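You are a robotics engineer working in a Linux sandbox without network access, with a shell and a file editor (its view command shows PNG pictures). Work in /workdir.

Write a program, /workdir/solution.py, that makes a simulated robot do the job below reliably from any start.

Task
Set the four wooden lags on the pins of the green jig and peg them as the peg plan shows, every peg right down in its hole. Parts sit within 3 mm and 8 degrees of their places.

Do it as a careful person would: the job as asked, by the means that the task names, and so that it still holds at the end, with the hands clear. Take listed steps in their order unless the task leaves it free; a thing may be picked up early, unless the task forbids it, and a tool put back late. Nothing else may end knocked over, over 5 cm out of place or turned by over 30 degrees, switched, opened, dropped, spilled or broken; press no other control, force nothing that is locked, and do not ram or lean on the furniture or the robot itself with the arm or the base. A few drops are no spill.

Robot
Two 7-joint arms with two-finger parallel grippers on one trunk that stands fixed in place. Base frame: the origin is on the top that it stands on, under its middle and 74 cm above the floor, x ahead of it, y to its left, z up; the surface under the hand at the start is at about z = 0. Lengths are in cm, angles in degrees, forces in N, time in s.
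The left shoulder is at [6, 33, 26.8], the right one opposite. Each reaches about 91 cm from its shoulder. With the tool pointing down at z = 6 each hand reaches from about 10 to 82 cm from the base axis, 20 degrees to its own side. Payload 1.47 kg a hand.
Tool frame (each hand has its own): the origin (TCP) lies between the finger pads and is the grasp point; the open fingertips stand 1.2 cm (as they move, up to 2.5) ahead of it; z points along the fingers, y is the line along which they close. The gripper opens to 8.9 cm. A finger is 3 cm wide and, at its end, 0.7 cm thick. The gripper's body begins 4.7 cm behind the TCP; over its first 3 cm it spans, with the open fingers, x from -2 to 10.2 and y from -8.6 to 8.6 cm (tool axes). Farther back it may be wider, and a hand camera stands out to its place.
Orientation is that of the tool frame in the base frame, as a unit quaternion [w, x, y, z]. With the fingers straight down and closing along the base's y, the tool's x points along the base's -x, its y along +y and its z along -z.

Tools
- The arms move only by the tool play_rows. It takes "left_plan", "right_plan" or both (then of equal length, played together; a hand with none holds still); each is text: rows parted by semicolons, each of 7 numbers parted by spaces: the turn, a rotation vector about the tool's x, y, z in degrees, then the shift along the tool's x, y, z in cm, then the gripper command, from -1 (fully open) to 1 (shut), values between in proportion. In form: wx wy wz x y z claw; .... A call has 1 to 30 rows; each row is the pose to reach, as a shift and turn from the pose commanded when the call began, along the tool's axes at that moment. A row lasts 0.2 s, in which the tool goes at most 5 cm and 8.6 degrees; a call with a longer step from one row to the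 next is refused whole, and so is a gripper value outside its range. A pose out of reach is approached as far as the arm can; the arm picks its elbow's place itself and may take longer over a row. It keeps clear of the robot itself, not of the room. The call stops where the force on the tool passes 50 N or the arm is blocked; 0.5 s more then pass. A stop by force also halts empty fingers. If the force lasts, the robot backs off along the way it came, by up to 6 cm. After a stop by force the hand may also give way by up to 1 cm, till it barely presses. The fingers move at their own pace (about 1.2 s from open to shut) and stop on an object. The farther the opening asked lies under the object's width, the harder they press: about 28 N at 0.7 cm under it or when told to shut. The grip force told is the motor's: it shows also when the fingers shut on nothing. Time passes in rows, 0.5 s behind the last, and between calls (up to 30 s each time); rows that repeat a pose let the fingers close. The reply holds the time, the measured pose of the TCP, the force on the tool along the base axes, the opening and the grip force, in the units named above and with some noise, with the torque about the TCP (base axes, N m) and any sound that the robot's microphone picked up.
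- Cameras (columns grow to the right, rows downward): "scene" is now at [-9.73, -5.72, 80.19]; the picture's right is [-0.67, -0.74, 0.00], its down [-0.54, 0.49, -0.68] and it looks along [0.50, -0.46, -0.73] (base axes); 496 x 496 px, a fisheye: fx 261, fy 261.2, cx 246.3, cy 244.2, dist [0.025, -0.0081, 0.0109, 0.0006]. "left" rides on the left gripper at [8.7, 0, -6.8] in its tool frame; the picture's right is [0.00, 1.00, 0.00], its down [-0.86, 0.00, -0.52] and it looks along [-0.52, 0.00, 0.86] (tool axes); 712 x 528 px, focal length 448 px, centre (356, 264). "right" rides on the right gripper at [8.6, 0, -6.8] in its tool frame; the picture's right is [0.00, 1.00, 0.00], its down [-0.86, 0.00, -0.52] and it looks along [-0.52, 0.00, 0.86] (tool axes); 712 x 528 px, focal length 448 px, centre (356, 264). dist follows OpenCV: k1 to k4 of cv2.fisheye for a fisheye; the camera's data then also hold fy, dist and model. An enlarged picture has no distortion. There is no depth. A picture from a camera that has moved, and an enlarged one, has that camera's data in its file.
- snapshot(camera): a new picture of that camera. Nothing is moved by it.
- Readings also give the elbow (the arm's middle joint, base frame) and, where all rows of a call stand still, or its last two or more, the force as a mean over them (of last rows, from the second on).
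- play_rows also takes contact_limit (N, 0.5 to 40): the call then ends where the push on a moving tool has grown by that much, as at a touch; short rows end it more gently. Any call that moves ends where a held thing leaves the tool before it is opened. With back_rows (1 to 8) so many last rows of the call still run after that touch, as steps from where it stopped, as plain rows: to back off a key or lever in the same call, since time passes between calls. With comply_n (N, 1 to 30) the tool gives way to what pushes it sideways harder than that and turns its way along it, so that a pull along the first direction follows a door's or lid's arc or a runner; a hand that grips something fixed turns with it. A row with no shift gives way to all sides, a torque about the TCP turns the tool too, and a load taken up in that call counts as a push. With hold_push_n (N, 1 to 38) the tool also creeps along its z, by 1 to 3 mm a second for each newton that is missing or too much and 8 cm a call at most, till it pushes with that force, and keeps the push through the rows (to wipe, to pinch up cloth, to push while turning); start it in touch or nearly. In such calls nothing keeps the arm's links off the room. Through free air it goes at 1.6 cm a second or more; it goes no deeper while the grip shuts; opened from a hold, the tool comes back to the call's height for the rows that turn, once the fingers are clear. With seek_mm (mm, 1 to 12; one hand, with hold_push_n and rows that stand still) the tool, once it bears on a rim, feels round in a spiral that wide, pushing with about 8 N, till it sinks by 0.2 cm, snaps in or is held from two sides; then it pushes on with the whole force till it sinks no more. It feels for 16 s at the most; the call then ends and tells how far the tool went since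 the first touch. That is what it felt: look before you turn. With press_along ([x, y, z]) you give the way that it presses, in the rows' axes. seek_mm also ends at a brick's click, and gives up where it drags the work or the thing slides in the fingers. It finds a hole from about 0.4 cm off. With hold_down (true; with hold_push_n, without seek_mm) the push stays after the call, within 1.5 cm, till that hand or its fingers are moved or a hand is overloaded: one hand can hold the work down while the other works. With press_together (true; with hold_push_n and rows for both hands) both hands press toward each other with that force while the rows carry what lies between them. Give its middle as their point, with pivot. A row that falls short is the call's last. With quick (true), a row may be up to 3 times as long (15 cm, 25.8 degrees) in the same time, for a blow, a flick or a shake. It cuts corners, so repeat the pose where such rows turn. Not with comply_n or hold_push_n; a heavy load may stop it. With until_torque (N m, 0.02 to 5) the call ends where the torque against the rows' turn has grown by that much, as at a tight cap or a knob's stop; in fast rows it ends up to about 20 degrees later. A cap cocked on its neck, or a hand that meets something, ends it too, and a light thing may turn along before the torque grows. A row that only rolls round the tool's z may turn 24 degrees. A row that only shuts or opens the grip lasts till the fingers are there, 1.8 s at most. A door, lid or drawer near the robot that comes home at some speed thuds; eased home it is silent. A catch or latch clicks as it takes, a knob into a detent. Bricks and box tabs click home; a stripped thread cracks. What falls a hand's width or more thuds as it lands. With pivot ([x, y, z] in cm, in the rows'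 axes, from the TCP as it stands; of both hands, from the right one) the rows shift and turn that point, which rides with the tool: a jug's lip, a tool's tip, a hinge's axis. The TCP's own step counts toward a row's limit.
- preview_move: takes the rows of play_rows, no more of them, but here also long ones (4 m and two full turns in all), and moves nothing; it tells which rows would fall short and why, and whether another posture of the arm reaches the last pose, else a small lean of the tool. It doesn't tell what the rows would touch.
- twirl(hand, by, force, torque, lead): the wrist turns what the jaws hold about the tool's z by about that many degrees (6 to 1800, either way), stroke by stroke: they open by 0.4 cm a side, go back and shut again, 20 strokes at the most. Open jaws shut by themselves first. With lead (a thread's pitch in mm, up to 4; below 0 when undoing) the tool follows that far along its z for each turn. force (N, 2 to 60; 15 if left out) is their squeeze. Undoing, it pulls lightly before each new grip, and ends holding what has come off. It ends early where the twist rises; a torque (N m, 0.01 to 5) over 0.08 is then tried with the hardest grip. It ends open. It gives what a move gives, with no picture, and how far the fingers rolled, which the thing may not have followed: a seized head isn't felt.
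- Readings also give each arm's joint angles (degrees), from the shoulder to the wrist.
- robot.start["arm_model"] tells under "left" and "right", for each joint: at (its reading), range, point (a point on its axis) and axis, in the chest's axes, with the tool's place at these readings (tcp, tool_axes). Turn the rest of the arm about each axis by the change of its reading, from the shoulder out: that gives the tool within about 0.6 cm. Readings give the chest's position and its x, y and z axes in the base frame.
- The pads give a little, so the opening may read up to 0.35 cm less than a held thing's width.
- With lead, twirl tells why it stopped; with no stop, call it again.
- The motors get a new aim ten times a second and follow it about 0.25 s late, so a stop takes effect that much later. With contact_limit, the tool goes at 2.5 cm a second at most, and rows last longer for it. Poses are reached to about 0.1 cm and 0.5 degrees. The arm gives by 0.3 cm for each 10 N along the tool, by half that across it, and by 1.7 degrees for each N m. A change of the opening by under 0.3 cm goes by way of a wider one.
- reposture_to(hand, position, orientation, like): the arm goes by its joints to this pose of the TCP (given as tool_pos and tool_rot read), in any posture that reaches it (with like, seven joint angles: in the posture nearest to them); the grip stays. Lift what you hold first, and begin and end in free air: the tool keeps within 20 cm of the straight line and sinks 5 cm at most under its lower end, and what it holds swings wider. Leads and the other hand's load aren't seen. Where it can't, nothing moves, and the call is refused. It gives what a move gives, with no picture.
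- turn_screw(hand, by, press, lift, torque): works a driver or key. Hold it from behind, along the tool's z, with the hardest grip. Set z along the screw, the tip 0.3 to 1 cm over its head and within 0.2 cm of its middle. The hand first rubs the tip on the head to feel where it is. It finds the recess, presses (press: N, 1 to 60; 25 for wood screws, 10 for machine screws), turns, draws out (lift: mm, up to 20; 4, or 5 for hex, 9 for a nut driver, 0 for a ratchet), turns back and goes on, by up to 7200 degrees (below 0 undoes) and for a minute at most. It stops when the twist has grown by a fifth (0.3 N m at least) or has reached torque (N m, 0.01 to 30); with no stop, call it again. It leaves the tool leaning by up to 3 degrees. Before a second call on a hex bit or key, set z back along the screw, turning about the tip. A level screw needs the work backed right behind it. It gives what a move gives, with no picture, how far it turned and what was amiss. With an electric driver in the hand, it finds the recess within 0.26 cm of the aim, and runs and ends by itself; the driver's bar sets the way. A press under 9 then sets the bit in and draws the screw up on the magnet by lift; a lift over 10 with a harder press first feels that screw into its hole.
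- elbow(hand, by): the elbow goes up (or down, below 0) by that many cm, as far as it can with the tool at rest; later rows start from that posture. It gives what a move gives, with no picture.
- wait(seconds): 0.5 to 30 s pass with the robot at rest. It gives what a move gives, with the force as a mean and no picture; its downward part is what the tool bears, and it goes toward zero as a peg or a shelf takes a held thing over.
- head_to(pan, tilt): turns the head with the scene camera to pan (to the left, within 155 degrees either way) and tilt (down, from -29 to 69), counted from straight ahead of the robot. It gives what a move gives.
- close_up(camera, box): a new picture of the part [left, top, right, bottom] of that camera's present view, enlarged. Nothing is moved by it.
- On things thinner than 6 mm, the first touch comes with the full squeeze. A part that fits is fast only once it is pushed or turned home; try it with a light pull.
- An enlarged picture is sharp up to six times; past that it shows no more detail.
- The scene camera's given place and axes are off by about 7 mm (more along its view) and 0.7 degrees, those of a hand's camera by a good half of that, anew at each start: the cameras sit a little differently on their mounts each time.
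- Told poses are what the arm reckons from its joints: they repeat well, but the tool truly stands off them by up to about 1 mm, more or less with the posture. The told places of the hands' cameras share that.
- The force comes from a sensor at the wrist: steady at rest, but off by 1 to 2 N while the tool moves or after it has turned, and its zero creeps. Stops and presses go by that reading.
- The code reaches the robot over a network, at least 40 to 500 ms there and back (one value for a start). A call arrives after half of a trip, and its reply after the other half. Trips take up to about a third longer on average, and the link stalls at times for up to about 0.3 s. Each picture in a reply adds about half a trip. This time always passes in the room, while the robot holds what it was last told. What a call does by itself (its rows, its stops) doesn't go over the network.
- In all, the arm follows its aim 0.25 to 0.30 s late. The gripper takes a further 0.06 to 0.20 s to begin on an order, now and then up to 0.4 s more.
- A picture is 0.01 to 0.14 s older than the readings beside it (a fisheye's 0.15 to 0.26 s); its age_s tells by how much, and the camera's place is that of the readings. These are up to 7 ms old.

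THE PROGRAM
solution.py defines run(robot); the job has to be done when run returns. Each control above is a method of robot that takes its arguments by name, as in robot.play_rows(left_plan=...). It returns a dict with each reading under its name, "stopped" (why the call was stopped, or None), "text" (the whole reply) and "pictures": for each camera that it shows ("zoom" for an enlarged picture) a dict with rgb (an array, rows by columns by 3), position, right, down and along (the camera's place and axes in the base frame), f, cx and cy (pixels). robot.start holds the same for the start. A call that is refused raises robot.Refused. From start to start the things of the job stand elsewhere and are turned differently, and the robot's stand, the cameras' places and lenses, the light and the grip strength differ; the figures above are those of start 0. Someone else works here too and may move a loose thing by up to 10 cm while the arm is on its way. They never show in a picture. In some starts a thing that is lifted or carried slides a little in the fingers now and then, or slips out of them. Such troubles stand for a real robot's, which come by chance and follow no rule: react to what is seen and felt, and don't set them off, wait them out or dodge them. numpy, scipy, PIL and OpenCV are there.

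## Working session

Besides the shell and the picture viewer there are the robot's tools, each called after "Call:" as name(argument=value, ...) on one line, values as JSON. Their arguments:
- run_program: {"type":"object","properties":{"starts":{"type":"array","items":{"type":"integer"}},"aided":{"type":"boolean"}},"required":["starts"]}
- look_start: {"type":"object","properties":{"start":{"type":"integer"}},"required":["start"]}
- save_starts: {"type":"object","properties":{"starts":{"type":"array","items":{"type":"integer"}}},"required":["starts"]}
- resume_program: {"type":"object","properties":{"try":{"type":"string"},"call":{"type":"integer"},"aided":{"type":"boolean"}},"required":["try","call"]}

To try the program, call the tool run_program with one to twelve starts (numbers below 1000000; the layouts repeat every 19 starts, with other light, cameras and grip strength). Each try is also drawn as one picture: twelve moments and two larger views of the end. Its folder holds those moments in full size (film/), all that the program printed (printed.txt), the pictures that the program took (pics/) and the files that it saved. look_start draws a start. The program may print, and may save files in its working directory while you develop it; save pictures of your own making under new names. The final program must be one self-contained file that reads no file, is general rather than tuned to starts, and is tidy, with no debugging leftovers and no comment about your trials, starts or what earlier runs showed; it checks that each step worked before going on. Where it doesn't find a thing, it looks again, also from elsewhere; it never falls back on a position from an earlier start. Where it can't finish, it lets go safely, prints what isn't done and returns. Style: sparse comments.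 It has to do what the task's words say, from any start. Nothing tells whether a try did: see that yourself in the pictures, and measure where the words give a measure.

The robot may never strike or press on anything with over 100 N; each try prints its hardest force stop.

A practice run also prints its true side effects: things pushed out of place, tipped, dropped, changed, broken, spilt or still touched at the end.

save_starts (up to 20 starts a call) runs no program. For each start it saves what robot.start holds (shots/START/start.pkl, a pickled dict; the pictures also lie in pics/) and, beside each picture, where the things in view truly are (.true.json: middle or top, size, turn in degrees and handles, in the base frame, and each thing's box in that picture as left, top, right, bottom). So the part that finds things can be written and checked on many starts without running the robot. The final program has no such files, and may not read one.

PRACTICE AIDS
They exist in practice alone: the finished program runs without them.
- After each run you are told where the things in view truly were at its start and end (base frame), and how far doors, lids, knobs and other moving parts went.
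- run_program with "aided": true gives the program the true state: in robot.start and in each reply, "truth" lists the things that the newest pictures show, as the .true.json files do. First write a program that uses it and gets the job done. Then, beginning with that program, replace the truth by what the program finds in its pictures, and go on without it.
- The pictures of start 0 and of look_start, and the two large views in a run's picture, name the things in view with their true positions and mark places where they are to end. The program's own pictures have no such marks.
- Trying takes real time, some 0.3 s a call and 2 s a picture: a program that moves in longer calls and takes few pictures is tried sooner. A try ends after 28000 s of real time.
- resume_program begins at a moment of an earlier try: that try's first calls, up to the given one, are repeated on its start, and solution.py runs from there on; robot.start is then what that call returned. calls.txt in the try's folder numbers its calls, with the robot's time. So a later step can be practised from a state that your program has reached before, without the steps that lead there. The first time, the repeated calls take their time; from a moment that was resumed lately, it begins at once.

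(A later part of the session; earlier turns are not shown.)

```bash
cd /workdir; wc -l dev/src/*; cat dev/src/a_geo.py dev/src/b_arm.py
```

```text
  204 dev/src/a_geo.py
  302 dev/src/b_arm.py
  104 dev/src/c_eye.py
  101 dev/src/d_fit.py
  139 dev/src/e_parts.py
  397 dev/src/f_find.py
  262 dev/src/g_bench.py
  360 dev/src/h_job.py
 1869 total
"""Set the four lags on the jig's pins and peg them as the plan shows.

Lengths are in cm and angles in degrees; a pose is a 4 x 4 matrix. The frame of a lag or a peg lies
in the middle of its top face, z up and, for a lag, x along it. The jig's frame lies on the bench
under its middle, x from the front row to the back, y toward its yellow stripe.
"""
import contextlib
import copy
import functools
import itertools
from collections import namedtuple
from dataclasses import dataclass

import cv2
import numpy as np
from numpy.linalg import inv, norm
from scipy import ndimage
from scipy.optimize import least_squares
from scipy.sparse.csgraph import dijkstra
from scipy.spatial import cKDTree
from scipy.spatial.transform import Rotation

LAG_HALF, LAG_HEIGHT = (10.6, 1.3), 1.4
HOLES = np.array([-9.4, -6.9, -4.6, -2.3, 0, 2.3, 4.6, 6.9, 9.4])
HOLE_RADIUS = 0.405
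JIG_HALF, PLATE_TOP, PIN_TOP, SEAT_TOP = (9.9, 12.42), 1.13, 3.37, 3.0
ROWS, GAPS, PINS = np.array([-6.3, -2.1, 2.1, 6.3]), np.array([-4.2, 0, 4.2]), HOLES[[0, -1]]
RAIL_HALF, RAIL_TOP = (8.13, 0.745), 1.6
STRIPE_AT, STRIPE_HALF = 11.71, (7.82, 0.51)
RACK_HALF, RACK_TOP = (10.0, 6.0), 1.8
PEG_RADIUS, HEAD, SHANK = 0.65, 2.0, 1.3
BENCH_EDGE, CARD_TOP = -3.0, 26.5
PANEL_HALF, PLAN_ROWS, PLAN_COLUMNS = (11.78, 16.05), np.linspace(-6.67, 8.8, 4), np.linspace(8.83, -9.67, 7)

FULL_OPENING = 8.88
TRAVEL_FLOOR = 5.6
BODY_MARGIN = 2.0
UP = np.array([0.0, 0.0, 1.0])


class Setback(Exception):
    """A step did not work; the job goes on after a fresh look."""


class NoWay(Setback):
    """The arm cannot get to a place."""


# Geometry

def turn(axis, angle):
    """Rotation matrices about a coordinate axis."""
    c, s = np.cos(np.radians(angle)), np.sin(np.radians(angle))
    i, j = (axis + 1) % 3, (axis + 2) % 3
    R = np.zeros(np.shape(angle) + (3, 3))
    R[..., axis, axis], R[..., i, i], R[..., j, j], R[..., j, i], R[..., i, j] = 1, c, c, s, -s
    return R


def pose(at=(0, 0, 0), axes=np.eye(3)):
    T = np.eye(4)
    T[:3, :3], T[:3, 3] = axes, at
    return T


def level(x=0, y=0, z=0, yaw=0):
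    return pose((x, y, z), turn(2, yaw))


def twist(v):
    return pose(v[:3], Rotation.from_rotvec(v[3:6], degrees=True).as_matrix())


def untwist(T):
    return np.r_[T[:3, 3], Rotation.from_matrix(T[:3, :3]).as_rotvec(degrees=True)]


def place(T, points):
    return np.asarray(points, float) @ T[:3, :3].T + T[:3, 3]


def yaw_of(T):
    return np.degrees(np.arctan2(T[1, 0], T[0, 0]))


def tilt_of(T):
    return np.degrees(np.arccos(np.clip(T[2, 2], -1, 1)))


def levelled(T, z):
    return level(T[0, 3], T[1, 3], z, yaw_of(T))


def raised(T, height):
    return pose(UP * height) @ T


def shifted(T, shifts):
    frames = np.tile(T, (len(shifts), 1, 1))
    frames[:, :3, 3] += shifts
    return frames


def backed(tools, height):
    """Tool poses drawn upward along the faces of their fingers."""
    way = UP - tools[..., 2:3, 1] * tools[..., :3, 1]
    tools = tools.copy()
    tools[..., :3, 3] += height * way / np.maximum(way[..., 2:], 0.4)
    return tools


def rolled(T, angle):
    return T @ pose(axes=turn(0, angle))


def distance(a, b):
    return norm(a[:2, 3] - b[:2, 3])


def wrap(angle):
    return (angle + 180) % 360 - 180


def unit(v):
    return v / (norm(v, axis=-1, keepdims=True) + 1e-9)


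def direction(bearing, slant):
    return (turn(2, bearing) @ turn(1, slant))[:, 2]


def circle(count):
    return turn(2, (np.arange(count) + 0.5) * 360 / count)[:, :, 0]


def grid(xs, ys, zs):
    return np.array(list(itertools.product(xs, ys, zs)), float)


def squares(reach, step):
    ticks = np.arange(-reach, reach + step / 2, step)
    return grid(ticks, ticks, [0])


def outside(side, over):
    return np.where((side > 0) & (over > 0), np.hypot(side, over), np.maximum(side, over))


class Block(namedtuple('Block', 'frame half radius depth')):
    """A box with rounded corners that reaches down from its frame."""

    def beside(self, points):
        d = abs((points[..., :3] - self.frame[:3, 3]) @ self.frame[:3, :2]) - self.half
        return outside(d[..., 0], d[..., 1]) - self.radius

    def gap(self, points):
        height = (points[..., :3] - self.frame[:3, 3]) @ self.frame[:3, 2]
        return outside(self.beside(points), np.maximum(height, -height - self.depth))


def stump(frame, half, radius, top):
    return Block(levelled(frame, top), half, radius, top + 50)


class Wedge(namedtuple('Wedge', 'block face')):
    """What lies of a block behind a sloping face."""

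    def gap(self, points):
        return np.maximum(self.block.gap(points), place(inv(self.face), points[..., :3])[..., 2])


class Footprints(namedtuple('Footprints', 'tree top')):
    """Things of unknown shape, given by points of the bench that they cover."""

    def gap(self, points):
        return outside(self.tree.query(points[..., :2], distance_upper_bound=6)[0] - 0.4, points[..., 2] - self.top)


def ball_gap(a, b):
    """Least gap between two sets of balls, given as rows of x, y, z and radius."""
    a, b = a[..., :, None, :], b[..., None, :, :]
    return (norm(a[..., :3] - b[..., :3], axis=-1) - a[..., 3] - b[..., 3]).min((-1, -2))


def block_gap(balls, blocks):
    gaps = [(block.gap(balls) - balls[..., 3]).min(-1) for block in blocks]
    return np.min(gaps + [np.full(balls.shape[:-2], 99.0)], axis=0)


def carry(frames, balls):
    """Balls moved by one pose or by a stack of poses."""
    balls = np.asarray(balls, float)
    centres = balls[:, :3] @ np.swapaxes(frames[..., :3, :3], -1, -2) + frames[..., None, :3, 3]
    return np.concatenate([centres, np.broadcast_to(balls[:, 3:], centres.shape[:-1] + (1,))], -1)


def balls_at(points, radius=0.0):
    return np.c_[points, np.full(len(points), radius)]


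def lowest(balls):
    return (balls[..., 2] - balls[..., 3]).min(-1)


# The robot

LINK_BALLS = [
    [(0, 0, -8, 4.6), (0, -1, -3, 4.8), (0, -1.5, 0, 4.9), (0, 2, 0, 4.9)],
    [(0, 6, 0, 5.0), (0, 7, 5, 5.0), (0, 7, 10, 4.8), (0, 4, 13, 4.8), (0, 0, 13, 4.6), (0, 0, 18, 4.5)],
    [(0, 0, -6.3, 4.5), (2.5, 1, -2.8, 4.6), (5.25, 2, 0, 4.6), (5.25, -3, 0, 4.6)],
    [(0, -7.5, 0, 4.6), (-4, -7.5, 3.5, 4.2), (-7.75, -6.5, 7.5, 4.4), (-7.75, -1, 10, 4.6), (-7.75, 0, 14, 4.3)],
    [(0, 0, -16, 4.3), (0, -1.5, -11.5, 4.3), (0, -4.5, -6, 3.8), (0, -4.5, 0, 4.0)],
    [(0, 0.5, 0, 4.0), (-4, 0, 0, 4.0), (-7.6, 0, -1, 4.4), (-7.6, 0, 3, 4.2), (-7.6, 0, 7, 4.2)]]
DRAWN_IN = (-30, 0, 135, 0, 75)
POLE_BALLS = np.vstack([[(0, 0, 2, 4.6), (3, 0, 10, 3.4), (-2, 0, 10, 3.4), (-14, 0, 78, 9)],
                        np.linspace((-1, 0, 12, 2.2), (-16, 0, 75, 2.2), 16)])


def finger_points(opening, side):
    """Points on the edges of one finger, in the tool frame."""
    pad = side * opening / 2
    faces = [pad, pad + side * 0.8]
    return np.vstack([grid(np.linspace(-1.25, 1.25, 6), faces, [2.5]),
                      grid([-1.5, 1.5], faces, [2.25, 1.6, 1, 0.3, -1.6]),
                      grid([-1.5, 0, 1.5], [pad + side * 1.6], [0.3]),
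                      grid([-1.5, 1.5], [pad + side * 2.3], [-1.8])])


def finger_retreat(opening):
    """How far the fingertips draw back as the gripper opens."""
    return 1.3 * (opening / FULL_OPENING) ** 2.6


@functools.lru_cache
def hand_balls(opening):
    knuckle = 5.0 + 0.39 * opening
    edges = [finger_points(opening, 1), finger_points(opening, -1),
             grid([-0.8, 0.8], [-knuckle, knuckle], [-4, -6]), grid([-2, 2], [-5.2, -2, 2, 5.2], [-4.7]),
             grid([-5.6], [-1.7, 0, 1.7], [-7.5, -10, -12.3]), grid([-2.5, 2.5], [-5.3, 5.3], [-9, -13])]
    return np.vstack([balls_at(np.vstack(edges)), [(8.5, 0, -6.8, 2.0), (6, 0, -9.5, 1.2), (0, 0, -12.5, 4.0)]])


class Chain:
    """Kinematics of one arm."""
    AXES = (2, 1, 2, 1, 2, 1, 2)

    def __init__(self, start, hand):
        model = start['arm_model'][hand]
        self.signs = np.where(np.array(self.AXES) == 2, np.sign(model['axis'][0][2]), 1.0)
        self.limits = np.array(model['range'])
        points = np.array(model['point'] + [model['tcp']]) + start['chest position']
        R, self.steps = np.eye(3), [points[0]]
        for k, axis in enumerate(self.AXES):
            R = R @ turn(axis, self.signs[k] * model['at'][k])
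            self.steps.append(R.T @ (points[k + 1] - points[k]))
        self.tool = pose(self.steps[7], Rotation.from_matrix(R.T @ np.array(model['tool_axes']).T).as_matrix())
        self.shoulder = points[0]

    def frames(self, joints):
        """The poses of the seven links and of the tool."""
        angles = np.asarray(joints) * self.signs
        T, frames = np.eye(4), []
        for k, axis in enumerate(self.AXES):
            step = np.broadcast_to(pose(self.steps[k]), angles.shape[:-1] + (4, 4)).copy()
            step[..., :3, :3] = turn(axis, angles[..., k])
            T = T @ step
            frames.append(T)
        return frames + [T @ self.tool]

    def postures(self, T):
        """Elbow-up postures that reach a tool pose, one for each angle of the last joint."""
        q7 = np.arange(-172, 172.1, 2.0)
        upper, fore = self.steps[2] + self.steps[3], self.steps[4]
        flange = T @ inv(self.tool)
        R6 = flange[:3, :3] @ turn(2, -q7)
        wrist = flange[:3, 3] - R6 @ self.steps[6] - self.shoulder
        w6 = np.einsum('nji,nj->ni', R6, wrist)
        found = []
        with np.errstate(invalid='ignore'):
            bend = np.arccos(((wrist ** 2).sum(1) - upper @ upper - fore @ fore) / (2 * norm(upper) * norm(fore)))
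            q4 = np.degrees(bend + np.arctan2(upper[0], upper[2]) - np.arctan2(fore[0], fore[2]))
            w4 = turn(1, -q4) @ upper + fore
            spread = np.arccos(w4[:, 2] / np.hypot(w6[:, 0], w6[:, 2]))
            for side in (1, -1):
                q6 = wrap(np.degrees(side * spread - np.arctan2(w6[:, 0], w6[:, 2])))
                w5 = np.einsum('nij,nj->ni', turn(1, q6), w6)
                q5 = wrap(np.degrees(np.arctan2(w4[:, 1], w4[:, 0]) - np.arctan2(w5[:, 1], w5[:, 0])))
                R3 = R6 @ turn(1, -q6) @ turn(2, -q5) @ turn(1, -q4)
                q1, q2, q3 = np.degrees([np.arctan2(R3[:, 1, 2], R3[:, 0, 2]), np.arccos(R3[:, 2, 2]),
                                         np.arctan2(R3[:, 2, 1], -R3[:, 2, 0])])
                found += [np.c_[q1, q2, q3, q4, q5, q6, q7], np.c_[wrap(q1 + 180), -q2, wrap(q3 + 180), q4, q5, q6, q7]]
        q = np.vstack(found) * self.signs
        return q[self.allows(q)]

    def allows(self, q):
        inside = ((q > self.limits[:, 0] + 2.5) & (q < self.limits[:, 1] - 2.5)).all(1)
        return inside & (abs(q[:, 2]) < 95) & (abs(q[:, 4]) < 110) & (q[:, 5] > 12) & (q[:, 5] < 128)


class Arm:
    """The right arm: where it is free to go, and its moves."""

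    def __init__(self, robot):
        self.robot, self.reading = robot, robot.start
        self.chain, self.left = Chain(robot.start, 'right'), Chain(robot.start, 'left')
        self.column = stump(pose(self.chain.shoulder), (0, 0), 4.9, 22)
        self.stands = [self.column, stump(self.column.frame, (0, 0), 6.4, 7.3),
                       stump(pose(self.left.shoulder), (0, 0), 6.4, 22), stump(level(-16), (10, 22), 0, 22)]
        self.fixed_balls = POLE_BALLS
        self.tall_things = []
        self.floor, self.far_edge = 27.0, 52.0
        self.load, self.refused = np.zeros((0, 4)), np.zeros((0, 7))
        self.aim, self.claw = self.measured(), -1.0
        self.random = np.random.default_rng(0)

    @property
    def joints(self):
        return np.array(self.reading['right_joint angles'])

    @property
    def opening(self):
        return self.reading['right_opening']

    def measured(self, hand='right'):
        axes = Rotation.from_quat(np.roll(self.reading[hand + '_tool_rot'], -1)).as_matrix()
        return pose(self.reading[hand + '_tool_pos'], axes)

    def clearance(self, joints, opening, load=(), travelling=False):
        """Room to spare, for each posture, toward the robot itself and toward tall things."""
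        frames = self.chain.frames(joints)
        links = [carry(frame, balls) for frame, balls in zip(frames, LINK_BALLS)]
        hand = carry(frames[-1], hand_balls(opening))
        inner, limbs = np.concatenate(links[:2], 1), np.concatenate(links[1:], 1)
        outer = np.concatenate([links[4][:, 2:], links[5], hand], 1)
        whole = np.concatenate([limbs, hand], 1)
        bulk = whole if travelling else np.concatenate([limbs, hand[:, hand_balls(opening)[:, 2] < 0]], 1)
        gaps = [block_gap(outer, self.stands) - BODY_MARGIN, ball_gap(outer, inner) - BODY_MARGIN,
                ball_gap(whole, self.near_balls(whole)) - BODY_MARGIN, block_gap(bulk, self.tall_things) - 1,
                lowest(limbs) - 8, self.far_edge - (whole[..., 0] + whole[..., 3]).max(1),
                abs(joints[:, None] - self.refused).max(2).min(1, initial=99) / 4 - 2]
        if travelling:
            gaps.append(lowest(hand) - self.floor)
        if len(load):
            held = carry(frames[-1], load)
            gaps += [block_gap(held, [self.column] + self.tall_things) - 1, lowest(held) - self.floor,
                     ball_gap(held, self.fixed_balls) - 1, ball_gap(held, inner) - 1]
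        return np.min(gaps, axis=0)

    def near_balls(self, balls):
        low, high = balls[..., :3].min((0, 1)), balls[..., :3].max((0, 1))
        centres = self.fixed_balls[:, :3]
        away = norm(centres - np.clip(centres, low, high), axis=1) - self.fixed_balls[:, 3]
        return self.fixed_balls[away <= max(9, away.min())]

    def best_posture(self, T, opening, like=None):
        """The cost and the joint angles of the easiest clear posture for a pose, or infinity and None."""
        q = self.chain.postures(T)
        cost = (abs(q[:, 2]) / 60 + np.maximum(q[:, 3] - 168, 0) ** 2 / 30 + np.maximum(abs(q[:, 6]) - 160, 0) / 12
                + np.maximum(abs(q[:, 1]) - 55, 0) / 20 + np.maximum(30 - q[:, 5], 0) / 15)
        if like is not None:
            cost = cost + abs(q - like).max(1, initial=0) / 15
        order = np.argsort(cost)
        for batch in (order[:3], order[3::2]):
            if len(batch):
                room = self.clearance(q[batch], opening)
                total = np.where(room > 0, cost[batch] + 2 * np.maximum(1.2 - room, 0), np.inf)
                if np.isfinite(total.min()):
                    return total.min(), q[batch][total.argmin()]
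        return np.inf, None

    def route(self, goal):
        """Postures that lead to the goal by clear, straight joint moves; none if no way is found."""
        ends = np.array([self.joints, goal])
        slack = np.minimum(self.clearance(ends, self.opening, self.load, True) - 0.1, 0)

        def clear(q):
            nearness = np.clip(1.3 - abs(q[:, None] - ends).max(2) / 20, 0, 1)
            return self.clearance(q, self.opening, self.load, True) >= (slack * nearness).min(1)

        def passable(a, b):
            line = np.linspace(a, b, int(abs(a - b).max() / 2.5) + 3)
            return clear(line[1::5]).all() and clear(line).all()

        if passable(*ends):
            return [goal]
        nodes = [*ends, *(np.r_[q[0], DRAWN_IN, q[6]] for q in ends)]
        for q, (out, rise) in itertools.product(ends, [(0, 3), (3, 1), (3, 6), (0, 12), (6, 14)]):
            T = self.chain.frames(q)[-1]
            outward = unit((T[:3, 3] - self.chain.shoulder) * [1, 1, 0])
            _, freer = self.best_posture(pose(out * outward + rise * UP) @ T, self.opening, q)
            nodes += [] if freer is None else [freer]
        pairs = np.array(nodes)[self.random.integers(len(nodes), size=(2, 300))]
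        share = np.clip(self.random.random((300, 1)) + self.random.normal(0, 0.2, (300, 7)), 0, 1)
        extra = pairs[0] + share * (pairs[1] - pairs[0]) + self.random.normal(0, 8, (300, 7))
        extra = extra[self.chain.allows(extra)]
        nodes = np.vstack([nodes, extra[clear(extra)][:50]])
        steps = nodes[:, None] - nodes
        costs = abs(steps).max(2) + 0.4 * norm(steps, axis=2) + 35
        checked = set()
        for _ in range(600):
            length, before = dijkstra(costs, indices=0, return_predecessors=True)
            if np.isinf(length[1]):
                break
            path = [1]
            while path[0]:
                path.insert(0, before[path[0]])
            for a, b in zip(path, path[1:]):
                if (a, b) not in checked and not passable(nodes[a], nodes[b]):
                    costs[a, b] = costs[b, a] = np.inf
                    break
                checked.add((a, b))
            else:
                return list(nodes[path[1:]])
        return []

    def travel(self, goal):
        """Follows a route; a hop that is refused is halved, and the end of a short one is shunned from then on."""
        hops = self.route(goal) or self.route(goal)
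        if not hops:
            raise NoWay('found no clear way')
        while hops:
            T = self.chain.frames(hops[0])[-1]
            quaternion = np.roll(Rotation.from_matrix(T[:3, :3]).as_quat(), 1)
            try:
                self.reading = self.robot.reposture_to(hand='right', position=T[:3, 3].tolist(),
                                                       orientation=quaternion.tolist(), like=hops[0].tolist())
            except self.robot.Refused:
                if abs(hops[0] - self.joints).max() < 30:
                    self.refused = np.vstack([self.refused, hops[0]])
                    raise NoWay('the way was refused') from None
                hops.insert(0, (hops[0] + self.joints) / 2)
            else:
                hops.pop(0)
                self.arrive(T)

    def arrive(self, T, may_stop=False):
        """Notes the pose now commanded and checks that the move and the load came through."""
        off = untwist(inv(T) @ self.measured())
        error = max(norm(off[:3]), norm(off[3:]) / 4)
        self.aim = self.measured() if error > 0.2 else T
        if len(self.load) and self.opening < 0.4:
            self.load = self.load[:0]
            raise Setback('the part slipped out of the fingers')
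        if (error > 1.2 or self.reading['stopped']) and not may_stop:
            raise Setback(f"a move fell short ({self.reading['stopped'] or 'out of reach'})")

    @staticmethod
    def rows(start, poses, claw, step=3.0, rest=0):
        lines, last = [], np.zeros(6)
        for T in poses:
            v = untwist(inv(start) @ T)
            count = int(max(norm(v[:3] - last[:3]) / step, norm(v[3:] - last[3:]) / 6)) + 1
            lines += list(np.linspace(last, v, count + 1)[1:])
            last = v
        return ';'.join(' '.join(f'{x:.3f}' for x in (*v[3:], *v[:3], claw)) for v in lines + [last] * rest)

    def glide(self, *poses, step=2.0):
        self.reading = self.robot.play_rows(right_plan=self.rows(self.aim, poses, self.claw, step))
        self.arrive(poses[-1])

    def feel(self, T, force):
        """Goes straight toward a pose till something pushes back; returns how much of the way is left."""
        way = T[:3, 3] - self.aim[:3, 3]
        plan = self.rows(self.aim, [T], self.claw, max(0.25, norm(way) / 12))
        self.reading = self.robot.play_rows(right_plan=plan, contact_limit=force)
        left = (T[:3, 3] - self.measured()[:3, 3]) @ unit(way)
        self.arrive(pose(-left * unit(way)) @ T if self.reading['stopped'] else T, may_stop=True)
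        return left

    def feel_round(self, force, width):
        """Bears down on a rim and feels round in a spiral till the held part sinks; False if it jams."""
        self.reading = self.robot.play_rows(right_plan=self.rows(self.aim, [self.aim], self.claw), hold_push_n=force,
                                            seek_mm=10 * width, press_along=(-self.aim[2, :3]).tolist())
        self.arrive(self.measured(), may_stop=True)
        return 'limit' not in (self.reading['stopped'] or '')

    def set_opening(self, width):
        claw = float(np.clip(1 - 2 * width / FULL_OPENING, -1, 1))
        if claw != self.claw:
            self.claw, self.reading = claw, self.robot.play_rows(right_plan=self.rows(self.aim, [self.aim], claw))

    def release(self, width):
        self.load = self.load[:0]
        self.set_opening(width)

    def over(self, T, opening, load=()):
        """The pose above T from which the hand can travel."""
        low = lowest(carry(T, np.vstack([hand_balls(opening), *load])))
        return backed(T, max(self.floor + 0.5 - low, 0))

    def rise(self):
        top = self.over(self.aim, self.opening, self.load)
        if top[2, 3] - self.aim[2, 3] > 0.3:
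            self.glide(top, step=1.2)

    def park_left(self):
        """Takes the left hand up and over to its own side."""
        start = self.measured('left')
        side = pose(self.left.shoulder + [27, 0, 25], start[:3, :3])
        way = [pose(UP * max(38 - start[2, 3], 1)) @ start, side]
        self.reading = self.robot.play_rows(left_plan=self.rows(start, way, -1, 4.5))
        frames = self.left.frames(self.reading['left_joint angles'])
        links = [carry(frame, balls) for frame, balls in zip(frames, LINK_BALLS)]
        self.fixed_balls = np.vstack([POLE_BALLS, *links, carry(frames[-1], [(0, 0, -7, 10.5)])])
```

```bash
cd /workdir; cat dev/src/c_eye.py dev/src/d_fit.py
```

```text
# The hand camera

class Picture:
    """One picture of the hand camera, with the part that the fingers hide marked off."""

    def __init__(self, eye, shot, reading):
        self.eye, self.rgb, opening = eye, np.asarray(shot['rgb'], np.float32), reading['right_opening']
        self.tool = pose(reading['right_tool_pos'], (camera_pose(shot) @ inv(eye.mount))[:3, :3])
        self.focal, self.centre = shot['f'], np.array([shot['cx'], shot['cy']]) - 0.5
        self.free = np.zeros(self.rgb.shape[:2], np.uint8)
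        self.free[4:-4, 4:-4] = 1
        for side in (1, -1):
            finger = finger_points(opening, side) - UP * finger_retreat(opening)
            corners = self.pixels(place(self.tool, finger))
            self.hide(np.vstack([corners, corners + [side * 12, -8], corners + [side * 150, 300]]))

    def hide(self, corners):
        cv2.fillConvexPoly(self.free, cv2.convexHull(corners.round().astype(np.int32)), 0)

    def without(self, things):
        """A copy in which convex things, each given by its corners, are marked off too."""
        other = copy.copy(self)
        other.free = self.free.copy()
        for corners in things:
            other.hide(np.vstack([self.pixels(corners) + 2 * way[:2] for way in circle(4)]))
        return other

    @property
    def frame(self):
        return self.tool @ self.eye.mount @ self.eye.correction

    def pixels(self, points, frame=None):
        local = place(inv(self.frame if frame is None else frame), points)
        return self.centre + self.focal * local[..., :2] / np.maximum(local[..., 2:], 0.5)

    def on_level(self, pixels, z):
        flat = (np.asarray(pixels, float) - self.centre) / self.focal
        rays = np.concatenate([flat, np.ones_like(flat[..., :1])], -1) @ self.frame[:3, :3].T
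        return self.frame[:3, 3] + rays * (z - self.frame[2, 3]) / np.minimum(rays[..., 2:], -0.05)

    def scale(self, frame):
        return self.focal / norm(frame[:3, 3] - self.frame[:3, 3])

    def scale_at(self, z):
        return self.scale(pose(self.on_level(self.centre, z)))

    def sees(self, points):
        return sample(self.free, self.pixels(points)) > 0


def camera_pose(shot):
    axes = np.array([shot['right'], shot['down'], shot['along']]).T
    return pose(shot['position'], Rotation.from_matrix(axes).as_matrix())


def sample(image, pixels):
    count = pixels.size // 2
    spots = np.resize(np.r_[pixels.ravel(), 0, 0].astype(np.float32), (count // 512 + 1, 512, 2))
    values = cv2.remap(image, spots, None, cv2.INTER_LINEAR, borderMode=cv2.BORDER_REPLICATE)
    return values.reshape(-1, *image.shape[2:])[:count].reshape(pixels.shape[:-1] + image.shape[2:])


class Eye:
    """The right hand's camera: its place on the hand, and where to hold it."""

    def __init__(self, robot, arm):
        self.robot, self.arm = robot, arm
        self.mount = inv(arm.measured()) @ camera_pose(robot.start['pictures']['right'])
        self.correction = np.eye(4)

    def snap(self):
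        return Picture(self, self.robot.snapshot(camera='right')['pictures']['right'], self.arm.reading)

    def viewpoint(self, target, away, heading):
        """The tool pose from which the camera looks back at a point, the picture's top toward the heading."""
        slant = Rotation.from_rotvec(unit(np.cross(UP, away)) * np.arccos(unit(away)[2])).as_matrix()
        return pose(target + away, slant @ turn(2, heading - 90) @ turn(0, 180)) @ inv(self.mount)

    def look(self, target, distance, bearing=0, slant=0, headings=range(0, 360, 20), blocks=()):
        """Takes a picture of a point, from as near the given direction as the arm and a free sight allow."""
        arm, wanted = self.arm, direction(bearing, slant)
        ways = np.array([wanted] + [direction(b, s) for b in range(0, 360, 30) for s in (12, 24, 36)])
        sights = target + ways[:, None] * np.geomspace(1, distance, 12)[:, None]
        room = np.min([block.gap(sights) for block in [*blocks, *arm.stands, *arm.tall_things]], axis=(0, 2))
        costs = 9 * norm(ways - wanted, axis=1) + 8 * np.clip(0.6 - room, 0, 1.5)
        options = [(np.inf, None)]
        for k in np.argsort(costs):
            for heading in headings if costs[k] + 1.5 < options[0][0] else ():
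                cost, q = arm.best_posture(self.viewpoint(target, distance * ways[k], heading), FULL_OPENING)
                if q is not None and arm.clearance(q[None], FULL_OPENING, travelling=True)[0] > 0:
                    options.append((costs[k] + cost + abs(q - arm.joints).max() / 90, q))
            options.sort(key=lambda option: option[0])
        for _, q in options[:-1][:3]:
            try:
                arm.travel(q)
            except NoWay:
                continue
            arm.set_opening(FULL_OPENING)
            return self.snap()
        return None

    def views(self, *stops, **options):
        """Pictures from those of the stops that are in reach, each taken only when it is wanted."""
        return filter(None, (self.look(*stop, **options) for stop in stops))
# Fitting models to pictures. A model is a list of convex shapes, each with a mix of red, green and
# blue that is stronger inside it than around it; some show only from the side that they face.

Shape = namedtuple('Shape', 'corners colour count facing', defaults=[None])
Fit = namedtuple('Fit', 'frame share')
# Free axes of a fit: 0 to 2 are shifts along x, y and z, 3 to 5 turns about them.
SLID, MOVED, FLAT, RAISED = (0, 1), (0, 1, 2), (0, 1, 5), (0, 1, 2, 5)
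PITCHED, FREE = (0, 1, 2, 4, 5), (0, 1, 2, 3, 4, 5)


def slab(half, heights, x=0.0, y=0.0):
    return grid([x - half[0], x + half[0]], [y - half[1], y + half[1]], heights)


def disc(radius, z, x=0.0, y=0.0):
    return circle(32) * radius + [x, y, z]


def outline(picture, model, frame):
    """Points on a model's outlines, the way inward from each in the picture, and their colours."""
    points, inward, colours = [], [], []
    camera = unit(place(inv(frame), picture.frame[:3, 3]))
    for corners, colour, count, facing in model:
        if facing is not None and camera @ facing < 0.3:
            continue
        pixels = picture.pixels(place(frame, corners))
        ring = cv2.convexHull(pixels.astype(np.float32), returnPoints=False).ravel()
        ring = np.r_[ring, ring[0]]
        steps = np.diff(pixels[ring], axis=0)
        gone = np.r_[0, np.cumsum(norm(steps, axis=1) + 1e-6)]
        spots = np.interp((np.arange(count) + 0.5) / count * gone[-1], gone, np.arange(len(ring)))
        k = spots.astype(int)
        points.append(corners[ring[k]] + (spots - k)[:, None] * np.diff(corners[ring], axis=0)[k])
        inward.append(unit(steps[k]) @ [[0, 1], [-1, 0]])
        colours += [colour] * count
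    return np.vstack(points), np.vstack(inward), np.array(colours, np.float32)


def likeness(picture, model, frames, width=2.0):
    """For each of several nearby poses, how well the picture's edges agree with the model (at most 1)."""
    frames = np.asarray(frames)
    points, inward, colours = outline(picture, model, frames[len(frames) // 2])
    pixels = picture.pixels(carry(frames, balls_at(points))[..., :3])
    inside, outside = sample(picture.rgb, pixels + width * inward), sample(picture.rgb, pixels - width * inward)
    contrast = ((inside - outside) * colours).sum(-1) / ((inside + outside).mean(-1) + 20)
    seen = sample(picture.free, pixels) > 0
    return (np.tanh(8 * contrast) * seen).sum(1) / np.maximum(seen.sum(1), 0.25 * len(points))


def likeliest(pictures, model, frames, step):
    """The best of poses that lie about a step apart."""
    scores = np.mean([likeness(p, model, frames, max(1.5, 0.8 * step * p.scale(frames[0]))) for p in pictures], axis=0)
    return Fit(frames[scores.argmax()], scores.max())


def best_shift(pictures, model, frame, reach, step):
    return likeliest(pictures, model, shifted(frame, squares(reach, step)), step)


def best_of(fits):
    return max(fits, key=lambda candidate: candidate.share, default=Fit(None, 0))


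def edges(picture, model, frame, reach):
    """The visible outline points, the steepest edge near each, the way across it and whether it is distinct."""
    traced = outline(picture, model, frame)
    points, inward, colours = (part[picture.sees(place(frame, traced[0]))] for part in traced)
    pixels = picture.pixels(place(frame, points))
    span = int(2 * max(reach * picture.scale(frame), 2)) + 4
    offsets = np.arange(-span, span + 1) / 2
    profile = sample(picture.rgb, pixels[:, None] + offsets[:, None] * inward[:, None])
    slope = ndimage.gaussian_filter1d((profile * colours[:, None]).sum(-1), 1.6, order=1, axis=1, mode='nearest')
    peak = slope[:, 4:-4].argmax(1) + 4
    low, top, high = (slope[np.arange(len(peak)), peak + k] for k in (-1, 0, 1))
    offset = offsets[peak] + np.clip((high - low) / np.maximum(2 * top - low - high, 1e-6), -1, 1) / 4
    return points, pixels + offset[:, None] * inward, inward, (top > 0.9) & (top >= np.maximum(low, high))


def misfit(pictures, found, frame, nudge=np.eye(4)):
    """Distances in pixels between the edges found and the model's."""
    return np.concatenate([((picture.pixels(place(frame, points), picture.frame @ nudge) - pixels) * inward).sum(1)[ok]
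                           for picture, (points, pixels, inward, ok) in zip(pictures, found)])


def solve(errors, count):
    rough = least_squares(errors, np.zeros(count), loss='soft_l1', max_nfev=15).x
    return least_squares(errors, rough, loss='cauchy', f_scale=0.7, max_nfev=15).x


def fit(pictures, model, frame, free=FLAT, reach=0.3):
    """Refines a pose along its free axes; the share is that of the visible outline which lies on an edge."""
    axes = np.eye(6)[list(free)]
    stiffness = axes @ [0.5, 0.5, 0.5, 0.03, 0.03, 0.03]
    for window in (reach, reach / 2, min(reach / 2, 0.08)):
        found = [edges(picture, model, frame, window) for picture in pictures]
        step = solve(lambda v: np.r_[misfit(pictures, found, frame @ twist(v @ axes)), v * stiffness], len(axes))
        frame = frame @ twist(step @ axes)
    visible = max(sum(len(points) for points, *_ in found), 0.2 * sum(shape.count for shape in model))
    tolerance = max(1.3, 0.07 * pictures[0].scale(frame))
    return Fit(frame, (abs(misfit(pictures, found, frame)) < tolerance).sum() / visible)
```

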